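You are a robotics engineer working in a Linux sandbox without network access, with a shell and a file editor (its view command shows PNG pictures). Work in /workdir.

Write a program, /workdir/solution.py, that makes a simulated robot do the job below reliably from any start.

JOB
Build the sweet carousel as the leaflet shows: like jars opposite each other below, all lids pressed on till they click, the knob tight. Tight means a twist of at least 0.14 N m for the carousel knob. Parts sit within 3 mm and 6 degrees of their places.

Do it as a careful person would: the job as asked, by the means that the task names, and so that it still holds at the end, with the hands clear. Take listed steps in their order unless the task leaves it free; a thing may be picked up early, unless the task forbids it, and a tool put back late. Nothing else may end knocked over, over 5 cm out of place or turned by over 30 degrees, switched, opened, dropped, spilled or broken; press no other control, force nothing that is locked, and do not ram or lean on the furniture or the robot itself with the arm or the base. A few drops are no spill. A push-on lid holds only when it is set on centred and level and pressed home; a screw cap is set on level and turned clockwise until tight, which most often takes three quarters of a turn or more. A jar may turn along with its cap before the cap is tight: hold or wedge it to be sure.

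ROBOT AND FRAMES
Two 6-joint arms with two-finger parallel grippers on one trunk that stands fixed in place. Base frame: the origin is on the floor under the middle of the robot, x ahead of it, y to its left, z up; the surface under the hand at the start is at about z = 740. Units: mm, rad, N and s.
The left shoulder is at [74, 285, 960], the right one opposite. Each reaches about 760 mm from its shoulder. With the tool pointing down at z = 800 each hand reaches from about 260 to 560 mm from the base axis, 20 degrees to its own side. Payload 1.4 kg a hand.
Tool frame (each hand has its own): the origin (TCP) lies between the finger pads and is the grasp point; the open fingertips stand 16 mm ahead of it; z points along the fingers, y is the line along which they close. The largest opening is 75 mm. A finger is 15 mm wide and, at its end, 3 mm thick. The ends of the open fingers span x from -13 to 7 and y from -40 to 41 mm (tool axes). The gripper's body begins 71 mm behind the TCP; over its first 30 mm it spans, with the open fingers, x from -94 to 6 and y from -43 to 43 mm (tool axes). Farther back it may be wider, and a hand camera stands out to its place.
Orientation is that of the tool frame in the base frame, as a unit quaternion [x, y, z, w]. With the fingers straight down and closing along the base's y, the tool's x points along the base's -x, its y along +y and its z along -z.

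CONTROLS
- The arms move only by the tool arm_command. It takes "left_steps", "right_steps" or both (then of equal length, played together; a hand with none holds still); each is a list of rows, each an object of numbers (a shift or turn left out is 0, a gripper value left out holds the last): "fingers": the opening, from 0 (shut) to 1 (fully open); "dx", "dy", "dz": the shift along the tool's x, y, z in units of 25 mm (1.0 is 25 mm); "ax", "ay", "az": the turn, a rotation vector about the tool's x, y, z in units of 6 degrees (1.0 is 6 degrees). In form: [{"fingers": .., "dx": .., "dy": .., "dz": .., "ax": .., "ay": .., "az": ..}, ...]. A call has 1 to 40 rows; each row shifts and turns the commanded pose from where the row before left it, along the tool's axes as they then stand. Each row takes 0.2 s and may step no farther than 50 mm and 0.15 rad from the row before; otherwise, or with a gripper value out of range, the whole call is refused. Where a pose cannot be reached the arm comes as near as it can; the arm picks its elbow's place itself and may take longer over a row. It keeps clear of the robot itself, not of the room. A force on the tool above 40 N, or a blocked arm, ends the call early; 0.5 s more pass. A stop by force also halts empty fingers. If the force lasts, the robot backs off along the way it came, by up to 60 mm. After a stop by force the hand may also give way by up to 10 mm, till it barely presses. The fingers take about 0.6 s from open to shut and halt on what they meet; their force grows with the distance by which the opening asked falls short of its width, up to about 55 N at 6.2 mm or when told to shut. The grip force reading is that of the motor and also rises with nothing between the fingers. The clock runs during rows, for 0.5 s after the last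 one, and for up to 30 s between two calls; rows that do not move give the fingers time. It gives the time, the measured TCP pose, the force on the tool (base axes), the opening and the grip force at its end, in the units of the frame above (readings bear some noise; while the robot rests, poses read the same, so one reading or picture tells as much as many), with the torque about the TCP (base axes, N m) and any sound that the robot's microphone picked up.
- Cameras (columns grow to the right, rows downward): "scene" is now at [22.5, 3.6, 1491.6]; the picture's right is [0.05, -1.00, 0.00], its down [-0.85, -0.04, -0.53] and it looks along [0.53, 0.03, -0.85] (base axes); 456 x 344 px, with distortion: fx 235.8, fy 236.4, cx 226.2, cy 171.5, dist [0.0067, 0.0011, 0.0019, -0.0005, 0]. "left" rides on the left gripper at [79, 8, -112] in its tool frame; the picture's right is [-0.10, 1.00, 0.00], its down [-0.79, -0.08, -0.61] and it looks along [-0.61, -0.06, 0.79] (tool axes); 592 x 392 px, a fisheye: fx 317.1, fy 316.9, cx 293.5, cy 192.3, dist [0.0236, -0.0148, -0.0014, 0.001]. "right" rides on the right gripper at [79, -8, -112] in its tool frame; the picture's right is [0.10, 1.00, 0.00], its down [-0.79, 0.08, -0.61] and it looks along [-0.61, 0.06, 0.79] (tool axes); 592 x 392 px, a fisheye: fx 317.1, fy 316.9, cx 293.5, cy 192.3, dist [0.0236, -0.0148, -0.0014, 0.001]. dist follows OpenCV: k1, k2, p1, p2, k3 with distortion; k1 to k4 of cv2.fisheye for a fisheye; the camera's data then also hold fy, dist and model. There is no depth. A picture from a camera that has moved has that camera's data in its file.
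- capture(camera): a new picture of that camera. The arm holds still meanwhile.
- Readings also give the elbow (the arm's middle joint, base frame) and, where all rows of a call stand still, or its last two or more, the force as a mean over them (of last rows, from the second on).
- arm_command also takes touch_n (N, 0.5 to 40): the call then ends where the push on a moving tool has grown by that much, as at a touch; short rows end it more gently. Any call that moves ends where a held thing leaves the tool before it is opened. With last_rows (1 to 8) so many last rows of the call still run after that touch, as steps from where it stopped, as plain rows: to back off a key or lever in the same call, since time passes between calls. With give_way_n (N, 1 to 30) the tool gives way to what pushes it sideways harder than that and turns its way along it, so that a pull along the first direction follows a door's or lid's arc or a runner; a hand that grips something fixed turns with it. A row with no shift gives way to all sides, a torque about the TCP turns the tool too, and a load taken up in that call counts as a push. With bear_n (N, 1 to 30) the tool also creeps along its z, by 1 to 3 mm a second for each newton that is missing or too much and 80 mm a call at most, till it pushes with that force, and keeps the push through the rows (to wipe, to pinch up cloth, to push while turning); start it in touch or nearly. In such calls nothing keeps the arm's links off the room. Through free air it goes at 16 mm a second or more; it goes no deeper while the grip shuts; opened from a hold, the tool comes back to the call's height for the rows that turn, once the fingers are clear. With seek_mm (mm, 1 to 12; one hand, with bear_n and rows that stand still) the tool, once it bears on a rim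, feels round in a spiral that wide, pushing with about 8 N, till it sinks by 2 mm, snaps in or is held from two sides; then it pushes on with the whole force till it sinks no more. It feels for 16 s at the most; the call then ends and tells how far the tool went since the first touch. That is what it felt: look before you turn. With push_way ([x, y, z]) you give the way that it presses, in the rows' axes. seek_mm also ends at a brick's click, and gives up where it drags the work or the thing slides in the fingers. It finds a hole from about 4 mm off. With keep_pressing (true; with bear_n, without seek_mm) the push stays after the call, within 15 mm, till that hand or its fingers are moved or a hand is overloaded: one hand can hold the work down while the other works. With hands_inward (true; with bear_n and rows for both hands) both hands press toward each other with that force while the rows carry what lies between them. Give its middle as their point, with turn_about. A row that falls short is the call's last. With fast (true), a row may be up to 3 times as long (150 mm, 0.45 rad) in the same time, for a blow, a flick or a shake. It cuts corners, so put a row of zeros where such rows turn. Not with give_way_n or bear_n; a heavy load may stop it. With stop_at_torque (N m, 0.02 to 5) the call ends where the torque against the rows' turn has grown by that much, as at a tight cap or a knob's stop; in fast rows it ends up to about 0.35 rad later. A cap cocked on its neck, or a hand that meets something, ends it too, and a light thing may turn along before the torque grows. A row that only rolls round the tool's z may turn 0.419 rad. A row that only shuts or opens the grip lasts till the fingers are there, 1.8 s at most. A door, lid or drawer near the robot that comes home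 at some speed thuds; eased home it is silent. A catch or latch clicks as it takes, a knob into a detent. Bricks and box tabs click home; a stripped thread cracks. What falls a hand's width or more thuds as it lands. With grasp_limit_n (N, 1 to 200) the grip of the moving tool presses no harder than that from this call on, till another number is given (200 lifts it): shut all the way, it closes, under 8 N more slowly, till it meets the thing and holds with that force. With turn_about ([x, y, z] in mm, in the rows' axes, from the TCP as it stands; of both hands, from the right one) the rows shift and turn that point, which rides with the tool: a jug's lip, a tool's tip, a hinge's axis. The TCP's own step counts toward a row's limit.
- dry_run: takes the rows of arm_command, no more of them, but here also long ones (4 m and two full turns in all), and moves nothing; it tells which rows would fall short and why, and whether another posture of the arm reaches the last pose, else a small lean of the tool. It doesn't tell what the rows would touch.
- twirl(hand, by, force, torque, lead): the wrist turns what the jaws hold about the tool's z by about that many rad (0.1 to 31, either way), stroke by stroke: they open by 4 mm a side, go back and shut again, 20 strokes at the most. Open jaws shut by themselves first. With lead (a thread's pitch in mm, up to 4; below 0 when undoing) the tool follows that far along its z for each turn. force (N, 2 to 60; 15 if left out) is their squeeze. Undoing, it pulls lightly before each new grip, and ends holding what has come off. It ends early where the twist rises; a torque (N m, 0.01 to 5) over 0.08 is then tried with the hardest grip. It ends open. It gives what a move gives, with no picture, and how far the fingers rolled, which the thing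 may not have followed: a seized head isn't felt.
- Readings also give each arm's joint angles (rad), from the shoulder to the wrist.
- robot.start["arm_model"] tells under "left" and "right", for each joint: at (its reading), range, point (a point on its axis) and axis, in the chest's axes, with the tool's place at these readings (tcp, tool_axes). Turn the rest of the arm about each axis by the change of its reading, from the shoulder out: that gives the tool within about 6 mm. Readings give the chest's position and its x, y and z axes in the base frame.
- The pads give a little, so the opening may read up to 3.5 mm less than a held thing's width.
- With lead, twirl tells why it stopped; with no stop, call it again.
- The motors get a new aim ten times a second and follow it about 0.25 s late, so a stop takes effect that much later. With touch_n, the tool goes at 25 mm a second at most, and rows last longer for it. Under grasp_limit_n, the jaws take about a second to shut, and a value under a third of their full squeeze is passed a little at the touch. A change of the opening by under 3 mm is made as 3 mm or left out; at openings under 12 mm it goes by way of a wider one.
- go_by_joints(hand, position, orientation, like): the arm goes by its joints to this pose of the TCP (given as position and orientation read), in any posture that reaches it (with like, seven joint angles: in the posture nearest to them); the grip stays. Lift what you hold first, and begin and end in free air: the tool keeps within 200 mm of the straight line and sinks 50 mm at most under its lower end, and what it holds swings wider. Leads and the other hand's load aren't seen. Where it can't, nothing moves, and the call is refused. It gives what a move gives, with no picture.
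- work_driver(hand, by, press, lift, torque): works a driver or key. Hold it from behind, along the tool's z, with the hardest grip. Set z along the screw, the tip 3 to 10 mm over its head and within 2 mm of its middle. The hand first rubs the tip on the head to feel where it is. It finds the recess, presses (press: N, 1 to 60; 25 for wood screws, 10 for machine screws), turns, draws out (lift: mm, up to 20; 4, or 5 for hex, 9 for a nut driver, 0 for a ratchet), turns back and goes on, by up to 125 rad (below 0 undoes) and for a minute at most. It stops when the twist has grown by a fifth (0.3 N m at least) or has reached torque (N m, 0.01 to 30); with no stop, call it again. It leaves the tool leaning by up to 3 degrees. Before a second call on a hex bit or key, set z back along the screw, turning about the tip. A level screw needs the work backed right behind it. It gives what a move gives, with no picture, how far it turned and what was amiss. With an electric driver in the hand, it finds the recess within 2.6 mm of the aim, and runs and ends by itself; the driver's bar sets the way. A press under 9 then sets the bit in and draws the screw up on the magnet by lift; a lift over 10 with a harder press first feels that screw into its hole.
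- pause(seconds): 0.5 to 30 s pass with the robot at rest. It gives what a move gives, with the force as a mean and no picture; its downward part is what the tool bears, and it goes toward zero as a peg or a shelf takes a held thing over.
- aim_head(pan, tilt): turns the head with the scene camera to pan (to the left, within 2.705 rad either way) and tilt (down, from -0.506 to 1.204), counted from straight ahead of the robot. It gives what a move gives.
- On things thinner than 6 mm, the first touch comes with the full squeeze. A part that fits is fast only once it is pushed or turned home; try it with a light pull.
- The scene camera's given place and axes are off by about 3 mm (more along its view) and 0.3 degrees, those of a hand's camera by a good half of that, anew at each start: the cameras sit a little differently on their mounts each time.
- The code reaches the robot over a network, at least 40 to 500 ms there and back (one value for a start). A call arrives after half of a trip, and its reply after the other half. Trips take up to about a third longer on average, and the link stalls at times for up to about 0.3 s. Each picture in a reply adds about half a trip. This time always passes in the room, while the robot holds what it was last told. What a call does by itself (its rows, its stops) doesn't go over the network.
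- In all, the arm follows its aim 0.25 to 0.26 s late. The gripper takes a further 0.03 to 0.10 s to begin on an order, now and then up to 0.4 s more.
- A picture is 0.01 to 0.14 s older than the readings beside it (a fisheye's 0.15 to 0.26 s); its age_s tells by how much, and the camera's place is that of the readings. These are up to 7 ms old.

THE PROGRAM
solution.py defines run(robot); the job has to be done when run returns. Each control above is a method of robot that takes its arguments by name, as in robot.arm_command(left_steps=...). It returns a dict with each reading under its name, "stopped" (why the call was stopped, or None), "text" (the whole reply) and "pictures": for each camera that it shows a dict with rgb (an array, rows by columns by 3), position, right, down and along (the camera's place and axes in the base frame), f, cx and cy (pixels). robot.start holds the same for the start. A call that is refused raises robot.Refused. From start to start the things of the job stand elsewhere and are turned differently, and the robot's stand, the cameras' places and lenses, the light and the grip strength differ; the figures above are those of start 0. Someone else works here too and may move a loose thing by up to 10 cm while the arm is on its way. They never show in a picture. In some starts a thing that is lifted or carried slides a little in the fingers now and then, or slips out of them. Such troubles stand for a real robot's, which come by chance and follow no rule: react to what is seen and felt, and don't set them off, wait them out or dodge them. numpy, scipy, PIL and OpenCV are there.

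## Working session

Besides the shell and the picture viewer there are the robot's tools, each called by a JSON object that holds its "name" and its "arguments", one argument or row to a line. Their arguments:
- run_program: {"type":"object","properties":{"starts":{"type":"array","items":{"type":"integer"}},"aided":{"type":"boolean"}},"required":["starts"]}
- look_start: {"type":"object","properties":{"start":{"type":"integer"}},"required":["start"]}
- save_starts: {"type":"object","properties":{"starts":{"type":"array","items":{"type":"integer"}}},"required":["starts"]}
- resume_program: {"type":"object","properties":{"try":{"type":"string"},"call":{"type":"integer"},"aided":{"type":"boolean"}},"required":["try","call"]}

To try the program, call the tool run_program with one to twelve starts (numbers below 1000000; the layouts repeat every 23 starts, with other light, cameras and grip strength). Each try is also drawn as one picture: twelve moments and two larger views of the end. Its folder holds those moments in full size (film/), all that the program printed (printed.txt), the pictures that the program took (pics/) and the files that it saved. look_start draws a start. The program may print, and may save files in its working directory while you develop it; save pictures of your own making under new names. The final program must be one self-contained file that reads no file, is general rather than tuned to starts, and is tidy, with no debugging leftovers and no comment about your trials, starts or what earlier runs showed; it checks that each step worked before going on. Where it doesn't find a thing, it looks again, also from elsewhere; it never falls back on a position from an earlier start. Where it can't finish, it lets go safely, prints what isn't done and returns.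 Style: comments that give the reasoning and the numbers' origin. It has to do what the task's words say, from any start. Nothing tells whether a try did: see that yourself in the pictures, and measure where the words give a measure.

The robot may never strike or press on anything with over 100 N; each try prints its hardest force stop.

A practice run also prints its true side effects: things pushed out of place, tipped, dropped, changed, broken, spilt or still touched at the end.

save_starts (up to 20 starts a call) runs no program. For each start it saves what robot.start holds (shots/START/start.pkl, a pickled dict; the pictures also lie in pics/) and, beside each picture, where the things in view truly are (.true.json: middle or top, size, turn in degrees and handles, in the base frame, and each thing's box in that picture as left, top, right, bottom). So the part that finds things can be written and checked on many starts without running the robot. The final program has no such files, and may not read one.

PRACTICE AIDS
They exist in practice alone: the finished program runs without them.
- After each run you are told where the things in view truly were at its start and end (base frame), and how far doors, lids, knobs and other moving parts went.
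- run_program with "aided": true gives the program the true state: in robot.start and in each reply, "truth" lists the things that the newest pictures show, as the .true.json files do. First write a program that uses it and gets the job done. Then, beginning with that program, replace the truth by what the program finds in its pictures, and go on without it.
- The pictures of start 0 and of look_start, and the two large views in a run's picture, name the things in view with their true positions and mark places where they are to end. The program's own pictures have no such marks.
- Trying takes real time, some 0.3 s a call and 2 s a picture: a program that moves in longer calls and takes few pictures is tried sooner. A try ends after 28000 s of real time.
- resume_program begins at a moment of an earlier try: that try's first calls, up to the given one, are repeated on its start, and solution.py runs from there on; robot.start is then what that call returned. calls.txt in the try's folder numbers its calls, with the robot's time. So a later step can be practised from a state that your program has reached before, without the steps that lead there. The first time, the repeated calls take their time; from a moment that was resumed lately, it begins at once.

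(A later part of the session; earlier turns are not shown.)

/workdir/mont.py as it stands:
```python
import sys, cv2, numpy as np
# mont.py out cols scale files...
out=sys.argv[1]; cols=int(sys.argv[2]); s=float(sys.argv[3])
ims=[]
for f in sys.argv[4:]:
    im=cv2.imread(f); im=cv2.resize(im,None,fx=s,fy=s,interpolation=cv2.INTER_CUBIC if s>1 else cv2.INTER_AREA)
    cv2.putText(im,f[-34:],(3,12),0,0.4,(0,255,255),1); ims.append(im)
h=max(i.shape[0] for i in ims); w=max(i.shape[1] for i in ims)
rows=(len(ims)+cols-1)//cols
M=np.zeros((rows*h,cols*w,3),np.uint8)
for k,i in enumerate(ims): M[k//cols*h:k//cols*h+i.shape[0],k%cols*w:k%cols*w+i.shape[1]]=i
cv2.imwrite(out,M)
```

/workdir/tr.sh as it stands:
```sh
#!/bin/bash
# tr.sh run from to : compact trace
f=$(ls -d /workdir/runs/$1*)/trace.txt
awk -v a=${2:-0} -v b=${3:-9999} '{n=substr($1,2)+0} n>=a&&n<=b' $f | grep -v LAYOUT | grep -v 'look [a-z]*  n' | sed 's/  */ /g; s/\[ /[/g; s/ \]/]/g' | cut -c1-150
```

```bash
cd /workdir && cat src/f_plan.py; ./tr.sh 056_start139 272 310 | head -30
```

```text
# ---------------------------------------------------------------- planning

CLUTTER_TOP = TABLE + 75        # the tallest loose part, the sleeve
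STRETCH = 72 * DEG              # as a lean, it stands for the hold that reaches farthest
TABLE_BLOB = blob((0, 0, 0), 1e4, TABLE)
# The robot's plate as a row of discs with two small ones for its corners, the arms' bases and the head's mast.
ROBOT_BLOBS = np.array([blob((PLATE[0] - 108, y, 0), 110, PLATE[2])
                        for y in np.linspace(108 - PLATE[1], PLATE[1] - 108, 13)]
                       + [blob((PLATE[0] - 18, side * (PLATE[1] - 18), 0), 24, PLATE[2]) for side in (1, -1)]
                       + [blob(shoulder(hand) + [0, y, -100], 58, 45) for hand in SIDE for y in (-45, 45)]
                       + [blob(shoulder(hand), 66, 45) for hand in SIDE] + [blob((-20, 0, 1200), 50, 400)])
# The room that each tier takes up with its jars: radius, bottom and top above the table.
LADEN_TIERS = {"large tier": (98, 43, 122), "small tier": (82, 148, 215)}


def part_blobs(part, T):
    blobs, slant = [], np.sin(tilt(T))
    for radius, bottom, top in part.kind.solids:
        # A tipped cylinder is cut into slices that, seen from above, are no longer than its radius.
        n = 1 + int((top - bottom) * slant / radius)
        half = (top - bottom) / n / 2
        blobs += [blob(apply(T, [0, 0, bottom + (2 * i + 1) * half]), radius, half * abs(T[2, 2]) + radius * slant)
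                  for i in range(n)]
    return blobs


def as_blobs(balls):
    return np.c_[balls[:, :3], np.zeros((len(balls), 2)), balls[:, 3]]


def fingertip_pose(point, heading, lean):
    R = attitude(heading, lean)
    return frame(point - R @ FINGERTIP, R)


def grasp_pose(place, kind, heading, lean):
    """The tool pose that holds a part standing at this place."""
    radius, usual, highest = kind.grip
    # The camera's middle is 156 mm from the fingertips, and level with them at a lean of 60 degrees. As it sinks,
    # the grip moves up to keep it 25 mm above the table, or at least 20.5.
    stretched = lean == STRETCH
    lean = min(lean, 60 * DEG - np.arcsin(max((TABLE + 20.5 - place[2] - highest) / 156, -1)))
    # The pad lies ahead of the fingertips' corner by half a fingertip when the tool points down, and evenly about it
    # at 45 degrees. Where no more lean is to be had, the last bit of reach comes from pinching short of the middle.
    ahead = -radius / 3 if stretched else 7.5 * (lean / (45 * DEG) - 1)
    height = np.clip(TABLE + 25 - 156 * np.sin(60 * DEG - lean) - place[2], usual, highest)
    # Tipped backward, the other corner of the 15 mm wide fingertips is the lowest.
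    height += 15 * np.sin(max(-lean, 0))
    return fingertip_pose(place + height * UP + ahead * ray(heading), heading, lean)


def usual_hold(kind, lean):
    """A part's pose in the tool after it was taken from the table with this lean."""
    return invert(grasp_pose(TABLE * UP, kind, 0.0, lean)) @ frame(TABLE * UP)


def side_hold(kind, lean):
    """The pose in the tool of a part taken while it lies. lean: that of the hand when the part is upright again.
    The middle of the pads is on its axis, as near its top as it can be gripped."""
    R = attitude(0, lean)
    return invert(frame((kind.grip[2] + 2) * UP - R @ [-1, 0, 10], R))


def resting(kind, hold, tip):
    """A stand-in for a hold, which is upright when the part is tipped away from the wrist by this angle."""
    return hold @ frame(R=turn(2, heading_of(invert(hold)))) @ invert(tipped(kind, tip))


def tool_for(hold, place, heading):
    """The tool pose, at this heading, that stands a part with this pose in the tool upright at a place."""
    R = level(frame(R=attitude(heading, 0)) @ hold)[:3, :3] @ hold[:3, :3].T
    R = turn(2, heading - heading_of(R)) @ R
    return frame(place - R @ hold[:3, 3], R)


def heading_of(T):
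    return bearing(T[:3, 1]) - np.pi / 2


def open_width(kind, spare=11):
    return min(FULL_OPENING, 2 * (kind.grip[0] + spare))


def hover_height(kind):
    """How far above its hold the hand waits: fingertips over the part's top, and far enough for an even descent."""
    return max(25, kind.height - kind.grip[1] + 8)


def hovering(kind, T):
    """Where the hand waits to take a part at T. With the steep lean that far parts need, it also stands up to 8 mm
    back, so that the elbow has a clear way to move as the hand comes down, and its friction a known side."""
    back = np.interp(np.pi - tilt(T), (45 * DEG, 55 * DEG), (0, 8))
    return shifted(T, hover_height(kind) * UP - back * ray(heading_of(T)))


class Planner:
    """Answers where an arm has room, for the things as they are believed to stand when it is made, or as they will
    stand by the time that the leaflet calls for the kind named until."""

    def __init__(self, world, arm, until="washer"):
        self.arm, self.easel_room = arm, world.easel_room
        other = next(a for a in world.arms.values() if a is not arm)
        built = list(KINDS)[1:list(KINDS).index(until)]
        # A lid that has clicked is one piece with its jar.
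        entries = [(part.parent if part.clicked else part, b) for part in world.parts
                   if part.chain()[-1].parent is not arm and not (part.name in built and world.loose(part))
                   for b in part_blobs(part, part.pose())]
        entries += [(None, blob(foot.place() + (bottom + top) / 2 * UP, radius, (top - bottom) / 2))
                    for name, (radius, bottom, top) in LADEN_TIERS.items() if name in built
                    for foot in world.named("foot")]
        entries += [("table", TABLE_BLOB)] + [(None, b) for b in ROBOT_BLOBS]
        self.owners, self.blobs = [owner for owner, _ in entries], np.array([b for _, b in entries])
        self.other_arm = as_blobs(np.vstack(other.balls(other.pose(), other.opening)))[::2]

    def but(self, spared):
        return self.blobs[[not any(owner is s for s in spared) for owner in self.owners]]

    def blobs_at(self, T, opening):
        """The fingers, and the rest of the hand and forearm. The upper arm starts on the robot, so it is left out."""
        fingers, rest = self.arm.balls(T, opening)
        return as_blobs(fingers), as_blobs(rest[:-4])

    def room(self, T, opening, gone=(), touched=(), cargo=None):
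        """The least gap of the arm with its tool at T. Parts that are gone do not count; those that are touched
        count for the arm but not for its fingers. cargo is a held part with its pose in the tool."""
        fingers, rest = self.blobs_at(T, opening)
        least = min(gaps(fingers, self.but((*gone, *touched))).min(), gaps(rest, self.but(gone)).min(),
                    self.easel_room(np.vstack([fingers, rest])).min())
        if gaps(rest, ROBOT_BLOBS).min() < 70:
            # The robot refuses poses in which, by its own readings, the hand comes within about 12 mm of it.
            as_read = self.blobs_at(forward(self.arm.hand, self.arm.joints_for(T))[0], opening)
            least = min(least, gaps(np.vstack(as_read), ROBOT_BLOBS).min() - 12)
        if cargo:
            load = np.array(part_blobs(cargo[0], T @ cargo[1]))
            least = min(least, gaps(load, self.but(gone)).min(), self.easel_room(load).min())
        return least

    def strain(self, poses, opening, **spared):
        """A cost for standing at all of these poses: it grows as gaps and joint ranges run out; inf if they do."""
        joints = min(self.arm.room_in_joints(T) for T in poses)
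        if joints < .05:
            return np.inf
        room = min(self.room(T, opening, **spared) for T in poses)
        # Reaching far across the robot's front takes the arm close by the other one.
        across = max(0, SIDE[self.arm.hand] * bearing(poses[0][:3, 3] - shoulder(self.arm.hand)) - 50 * DEG)
        shaky = max(self.arm.shakiness(T) for T in poses)
        return np.inf if room < 2 else .05 / joints + (8 / min(room, 25)) ** 2 + (across / (12 * DEG)) ** 2 + shaky

    def best_heading(self, place, poses_at, opening, aside=0.0, **spared):
        """The least strain and its heading. The arm likes to work in its own plane, unless it is to turn aside."""
        own = bearing(place - shoulder(self.arm.hand)) + aside
        best = np.inf, own
        for off in np.outer([0, 7, 14, 22, 31, 41, 52, 65, 80, 100], [DEG, -DEG]).ravel()[1:]:
            if .6 * off ** 2 < best[0]:
                best = min(best, (.6 * off ** 2 + self.strain(poses_at(own + off), opening, **spared), own + off))
        return best

    def pick(self, part, lean, place=None, gone=()):
        """The least strain of taking a part (from another place, if given) with this lean, and the heading for it."""
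        gone, place = (gone, part.place()) if place is None else ((part,), place)

        def poses(heading):
            T = grasp_pose(place, part.kind, heading, lean)
            return [T, hovering(part.kind, T)]

        # Nothing else may stand where the fingers pass as they shut.
        openings = open_width(part.kind, 7), 0
        strain, heading = self.best_heading(place, poses, openings, touched=(part, "table"), gone=gone)
        return strain + 2 * (lean == STRETCH), heading

    def setting(self, part, hold, seat):
        """The least strain of setting a part into a seat, the heading for it, and the height from which the part
        must slide down by itself: on the spindle, the gripper's body stops the hand early."""
        place, top, options = seat.place(), max(seat.catches, default=0), []
        # On the table it does no harm if the camera touches first and the part is let go a few millimetres up.
        hold, spare = resting(part.kind, hold, seat.tip), 0 if seat.host else 5
        # A slide of up to 80 mm makes no sound, and it starts 20 mm or more below the last catch.
        for slide in range(0, int(np.clip(min(seat.catches, default=0) - 20, 0, 80)) + 1, 10):
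            heights = top + 22, slide + spare
            strain, heading = self.best_heading(
                place, lambda heading: [tool_for(hold, place + height * UP, heading) for height in heights],
                open_width(part.kind, 7), seat.aside, gone=(part,), touched=(seat.host or "table",))
            options.append((strain + slide / 30, heading, slide))
            if strain < .5:
                break
        return cheapest(options)

    def route(self, goal, opening):
        """Tool poses that lead to the goal with the most room, up to 30 mm, by the shortest of a few detours."""
        arm, start = self.arm, self.arm.pose()
        cargo = arm.held and (arm.held, arm.held.local)
        hub = shoulder(arm.hand)

        def room(T):
            others = gaps(as_blobs(np.vstack(arm.balls(T, opening)))[::3], self.other_arm).min() - 20
            return min(self.room(T, opening, cargo=cargo), others)

        def via(T, radius, height):
            out = min(radius, apart(T[:3, 3], hub)) * ray(bearing(T[:3, 3] - hub))
            return frame([*(hub + out)[:2], max(height, T[2, 3])], T[:3, :3])

        def unwound(T):
            return frame(T[:3, 3], attitude(bearing(T[:3, 3] - hub), 35 * DEG))

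        def astray(T):
            return shifted(T, dice.normal(100 * UP - 50 * ray(heading_of(T)), 60))

        def length(stops):
            return sum(np.linalg.norm(a[:3, 3] - b[:3, 3]) for a, b in zip(stops, stops[1:]))

        ways, dice = [[start, goal]], np.random.default_rng(0)
        for radius, height in itertools.product((900, 420, 340, 270), (0, 900, 960, 1010, 1060)):
            a, b = via(start, radius, height), via(goal, radius, height)
            ways += [[start, a, goal], [start, b, goal], [start, a, b, goal]]
        ways.sort(key=length)
        # Between two far-turned holds of the wrist, the short way round may lead through its stops.
        ways += [[start, unwound(via(start, 340, height)), unwound(via(goal, 340, height)), goal]
                 for height in (930, 1010)]
        # Where the carousel blocks all plain detours, random ones find a way round it.
        plain = len(ways)
        for _ in range(150):
            a, b = astray(start), astray(goal)
            ways += [[start, via(b, 340, 1010), b, goal], [start, a, via(a, 340, 1010), goal], [start, a, b, goal]]
        # Near either end the path need only be as free as that end is, and gain room as it leaves it.
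        ends = [(T[:3, 3], np.array([room(T) - 2, arm.room_in_joints(T) - .02])) for T in (start, goal)]
        best = -22, None
        for i, stops in enumerate(ways):
            poses, spare = arm.swing(stops, 32), np.inf
            for T in poses[::-4] + poses:
                needs = [free + np.linalg.norm(T[:3, 3] - end) / [7, 400] for end, free in ends]
                gap, joints = np.min([(30, 0), *needs], 0)
                spare = min(spare, room(T) - gap) if arm.room_in_joints(T) >= joints else -np.inf
                if spare <= best[0]:
                    break
            else:
                best = spare, poses
            if best[0] >= (0 if i < plain else -5):
                break
        if best[1] is None:
            raise Trouble(f"the {arm.hand} arm has no free way")
        return best[1]
[272 703s] spin lt0 -0
[272 703s] fitted lj0 [-0.3 0.1 -0.] tilt 0.1 share 0.97 err[-0.9 -0.6 1.1] t0
[272 703s] PRINT Done the white lids
[272 703s] CHECKPOINT 4
[272 703s] bring left ss0[438 208 740] 50 seat[455 6 813]
[278 726s] reach left miss [0.5 -0.9 0.3] hd -0 down 50 q3 2.56 err[1.1 -1.3 0.5] t0
[280 730s] TEXT stopped in row 7 (left hand): the held thing left the tool; the commanded pose is now the measured one
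[280 730s] PRINT Trying again, as the left arm was stopped: stopped in row 7 (left hand): the held thing left the tool; the commanded pose is now the 
[281 732s] lose ss0[427 211 796]
[282 732s] look scene ss0:0.7/0*562 mj2:0.5/0 n 19
[285 750s] lose ss0[594 -326 740]
[285 750s] look right ss0:0.0/9! n 0
[287 756s] look right ss0:0.6/0*58 n 1
[289 761s] stand_up ss0[621 -377 751]
[289 761s] PRINT Trying again, as no arm can pick the fallen sleeve up.
[289 761s] stand_up ss0[621 -377 751]
[289 761s] PRINT Trying again, as no arm can pick the fallen sleeve up.
[289 761s] stand_up ss0[621 -377 751]
[289 761s] PRINT Trying again, as no arm can pick the fallen sleeve up.
[290 768s] lose st0[260 172 740]
[290 768s] lose bl0[223 -57 740]
[290 768s] lose bl1[300 -276 740]
[290 768s] lose bl2[443 -494 740]
[290 768s] lose mj0[328 -476 740]
[290 768s] lose mj1[393 -243 740]
[290 768s] lose ss0[621 -377 751]
[290 768s] lose kk0[280 -340 740]
[290 768s] lose mj2[357 -118 740]
[291 768s] look scene ss0:0.9/0*316 kk0:0.7/0*26 n 18
[293 781s] look left kk0:0.8/5*45 n 6
```

```bash
cd /workdir && ./tr.sh 056_start139 291 310 | cut -c1-110; ls runs/056_start130/o0[01]*.jpg | tr '\n' ' '; python mont.py v/a.png 3 0.75 runs/056_start130/o0{04,06,08,10,12,16}.jpg 2>&1 | tail -1; python mont.py v/b.png 3 0.75 runs/056_start139/o{282,285,287,289,291,293}.jpg
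```

```text
[291 768s] look scene ss0:0.9/0*316 kk0:0.7/0*26 n 18
[293 781s] look left kk0:0.8/5*45 n 6
[298 797s] lose ss0[543 -71 751]
[298 797s] look right ss0:0.7/0*51 n 14
[300 805s] lose ss0[540 -123 751]
[300 805s] look right ss0:0.6/0*40 n 12
[302 812s] lose ss0[570 -96 751]
[302 812s] look right ss0:0.0/0*10! n 9
[304 818s] look right ss0:0.7/0*219 n 12
[306 825s] lose ss0[610 -311 751]
[306 825s] look right ss0:0.7/0*66 n 2
[308 831s] stand_up ss0[622 -377 751]
[308 831s] PRINT Trying again, as no arm can pick the fallen sleeve up.
[308 831s] stand_up ss0[622 -377 751]
[308 831s] PRINT Trying again, as no arm can pick the fallen sleeve up.
[308 831s] stand_up ss0[622 -377 751]
[308 831s] PRINT GIVING UP no arm can pick the fallen sleeve up
[309 839s] PRINT end
runs/056_start130/o004.jpg runs/056_start130/o006.jpg runs/056_start130/o008.jpg runs/056_start130/o011.jpg runs/056_start130/o013.jpg runs/056_start130/o014.jpg runs/056_start130/o016.jpg runs/056_start130/o019.jpg 
```

```bash
cd /workdir && python mont.py v/a.png 3 0.72 runs/056_start130/o0{04,06,08,11,14,16}.jpg
```

```text
(no output)
```

View /workdir/v/a.png

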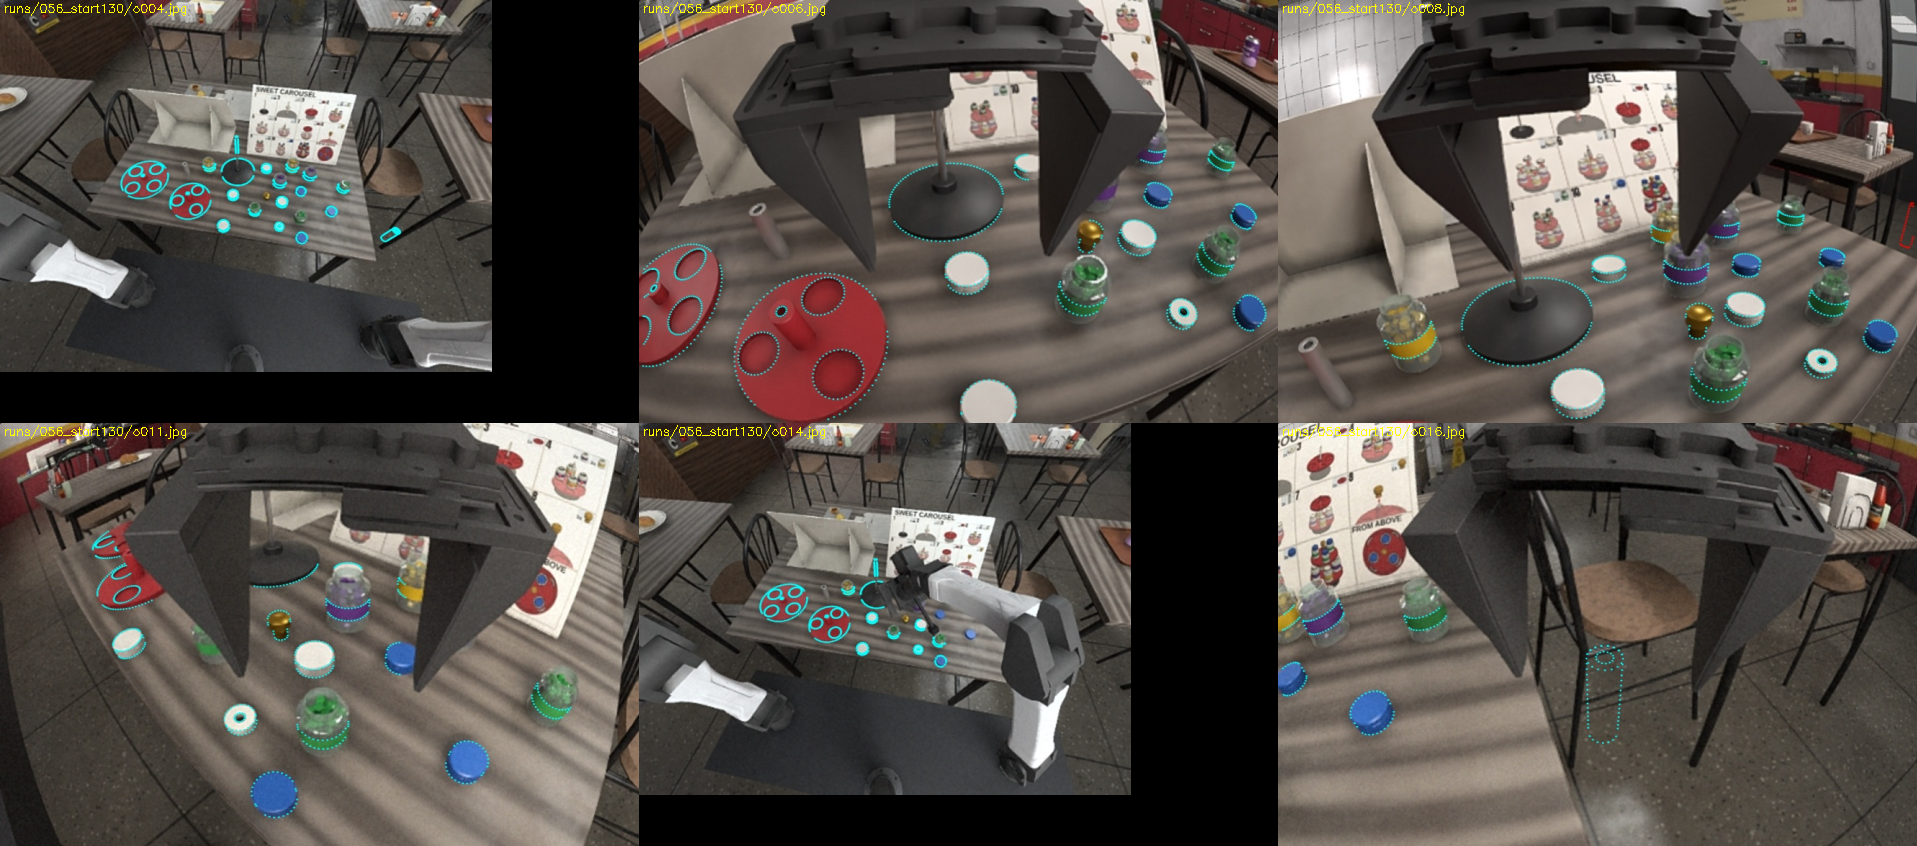

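View /workdir/v/b.png

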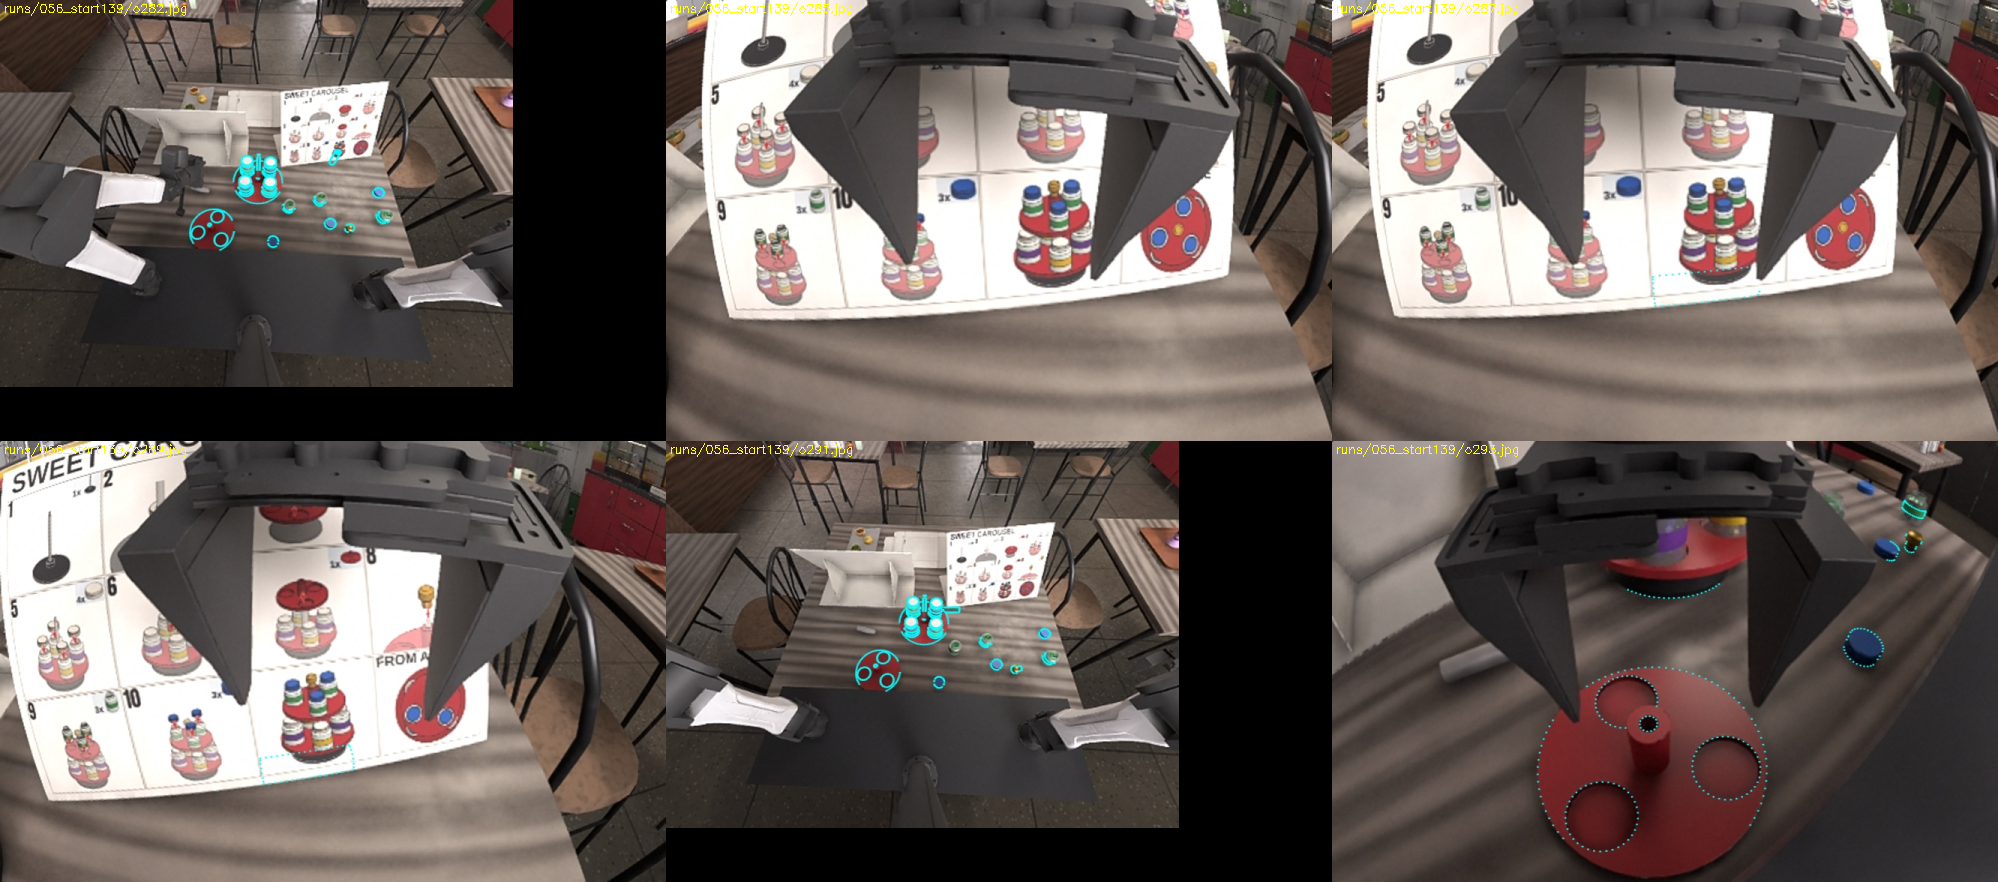

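```bash
cd /workdir && sed -n 176,300p src/c_vision.py | head -60; cat dev/track.py; ls runs | wc -l; du -sh runs; df -h /workdir | tail -1; cat dev/surv.py
```

```text
    found = (abs(offset) < 1) & (contrast > 10)
    surprise = step @ (pull - information @ step)
    return Sighting(step, information, pull, counted[found].sum() / counted.sum(), counted.sum(), surprise)


def tinted(colours, tint, light=1):
    """Which of these colours (relative to the table top's) suit a kind's tint, in this much of the usual light."""
    hue, saturation, value = cv2.cvtColor(np.float32(np.maximum(colours, 0))[None], cv2.COLOR_RGB2HSV)[0].T
    first, last, least, darkest, brightest = tint
    # Kinds without a colour of their own must be nearly grey.
    right = ((hue - first) % 360 <= last - first) & (saturation > least) if least else saturation < .33
    return right & (value > darkest * light) & (value < brightest)


def candidates(shot, kind, places, table_colour, toppled):
    """Poses at these places on the table in which the picture shows a kind's colour and outline, with their scores."""
    eye = shot.camera.place()
    out, up = (0, 1.8 * kind.grip[0]) if toppled else kind.patch
    uv = shot.project(places + out * ray(bearing(eye - places)) + up * UP)
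    suits = tinted(shot.sample(shot.image, uv) / table_colour, kind.tint, shot.light(places))
    places = places[shot.shows(uv) & suits]
    if not len(places):
        return []
    # The parts are round, so one outline, turned toward the camera, does for all places. One that has fallen over
    # needs an outline for each way in which it may point.
    stances = [frame(R=turn(2, angle * DEG)) @ tipped(kind, kind.toppled[0] * DEG)
               for angle in range(0, 360, 15)] if toppled else [np.eye(4)]
    turns = Rotation.from_rotvec(np.outer(bearing(eye - places), UP)).as_matrix()
    scores, light = np.zeros((len(places), len(stances))), shot.light(places)[:, None, None]
    for i, T in enumerate(stances):
        line = moved(outline(kind.edges, apply(invert(T), [np.median(apart(places, eye)), 0, eye[2] - TABLE])), T)
        some = np.flatnonzero(toppled | (line.edge < 3) & line.mix.any(1))
        some = some[::1 + len(some) // 40]
        if len(some) >= 6:
            uv, ahead, outside = (
                shot.project(places[:, None] + np.einsum("gij,nj->gni", turns, (line.points + by)[some]))
                for by in (0, .2 * line.along, .2 * line.outward))
            normal = unit((ahead - uv)[..., ::-1] * [1, -1])
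            normal *= np.sign((normal * (outside - uv)).sum(-1))[..., None]
            scores[:, i] = (shot.edge_strength(uv, normal, line.mix[some] / light) * shot.shows(uv)).mean(1)
    best = []
    while len(best) < kind.count + 6 and scores.max() > (.3 if toppled else .22):
        g, i = np.unravel_index(scores.argmax(), scores.shape)
        best.append((scores[g, i], places[g], frame(places[g], turns[g]) @ stances[i]))
        scores[apart(places, places[g]) < 1.5 * kind.radius + 5] = 0
    return best


def prism(side_view, half_width):
    return np.array([(x, y, z) for x, z in side_view for y in (-half_width, half_width)], float)


# Two like easels stand behind the parts, one showing the leaflet and one its back. As measured in pictures: the corners
# at the fold, the board's top and the base's end; and the board and the pair of ribs as bodies.
EASEL = prism([(-110, 0), (39, 262), (79, 0)], 210)
EASEL_BODIES = prism([(-110, 0), (39, 262), (42, 260), (-107, 0)], 210), prism([(-110, 0), (5, 202), (68, 0)], 125)


def easel_marks():
    """For an easel's front and for its back: points on its rim, and points within, each with the way in which a
import pickle,sys
L=pickle.load(open(f'/workdir/runs/{sys.argv[1]}/log.pkl','rb')); last=None
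for i,(n,k,r) in enumerate(L):
    now=[(t['centre'],t['tilt']) for t in r.get('truth') or [] if sys.argv[2] in t['name']]
    if now and now!=last: print(i,now); last=now
    if r.get('heard') and 'snap' not in str(r['heard']): print(i,'heard',r['heard'])
191
25G	runs
/dev/vda        252G   28G   54G  34% /
# replays the first five looks of recorded surveys: which parts are found, and which phantoms arise
import sys,re
exec(open('/workdir/dev/replay.py').read())
World.look=_look
class TAP:
    say=staticmethod(lambda *a:0)
class Stub:
    def __init__(s,start): s.start=start; s.r=None
    def capture(s,**k): return s.r
    def pause(s,**k): return s.last
exec(os.environ.get('PATCH',''))
runs={}
for d in sorted(glob.glob('/workdir/runs/0*_start*')):
    k=int(d.split('start')[1])
    if os.path.exists(d+'/trace.txt') and 'LAYOUT' in open(d+'/trace.txt').read() and int(d.split('/')[-1][:3])>=30: runs[k]=d
NAME['nylon washer']='washer'
tot=np.zeros(4,int); OUT={}
for k in sorted(runs)[int(sys.argv[1])::2]:
    if len(sys.argv)>2 and str(k) not in sys.argv[2:]: continue
    d=runs[k]; cf='/workdir/v/sv_%03d.pkl'%k
    if not os.path.exists(cf):
        L=pickle.load(open(d+'/log.pkl','rb'))
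        lay=eval(re.search(r'LAYOUT (.*)',open(d+'/trace.txt').read())[1]); T=[(n,np.array(p)) for n,p in lay]
        tr=[(NAME.get(t['name']),np.array(t['centre'][:2])) for n,_,r in L[:45] for t in r.get('truth') or []]
        T=[t for t in tr if t[0]]+T
        pickle.dump((L[:24],T),open(cf,'wb'))
    L,T=pickle.load(open(cf,'rb')); R=Stub(L[0][2]); w=World(R); n_hand=0; first=None; ph=set(); hist=[]
    real=lambda p:any(n==p.name and apart(q,p.place())<25 for n,q in T)
    for n,kk,r in L[1:22]:
        if n in('arm_command','pause'):
            R.last=r
            for a in w.arms.values(): a.read(r)
        if n=='capture':
            c=kk['camera']; R.r=r
            if first is None:
                if c!='scene': break
                first=w.shoot(c); ef='/workdir/v/se_%03d.pkl'%k
                if not os.path.exists(ef): pickle.dump(find_easels([first],w.middle),open(ef,'wb'))
                find_easels_,find_easels=find_easels,lambda *a:pickle.load(open(ef,'rb')); w.note_easels([first]); find_easels=find_easels_
            elif c=='scene': continue
            w.look(c); n_hand+=c!='scene'
            ph|={(p.name,*(p.place()[:2]/30).round().astype(int)*30) for p in w.parts if not p.lost and not real(p)}
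            hist.append(sum(not p.lost and real(p) for p in w.parts))
            if n_hand==4: break
    if first is None: continue
    sure=sum(not p.lost and real(p) and not p.origin for p in w.parts); left=[p.name for p in w.parts if not p.lost and not real(p)]
    tot+=[hist[0],hist[-1],sure,len(ph)]; OUT[k]=hist,sure,ph,left
    if ph or hist[-1]<20: builtins.print(k,hist,sure,[(n,int(x),int(y)) for n,x,y in ph],'LEFT' if left else '',flush=True)
builtins.print(len(OUT),'first, last, sure, phantoms',tot)
```

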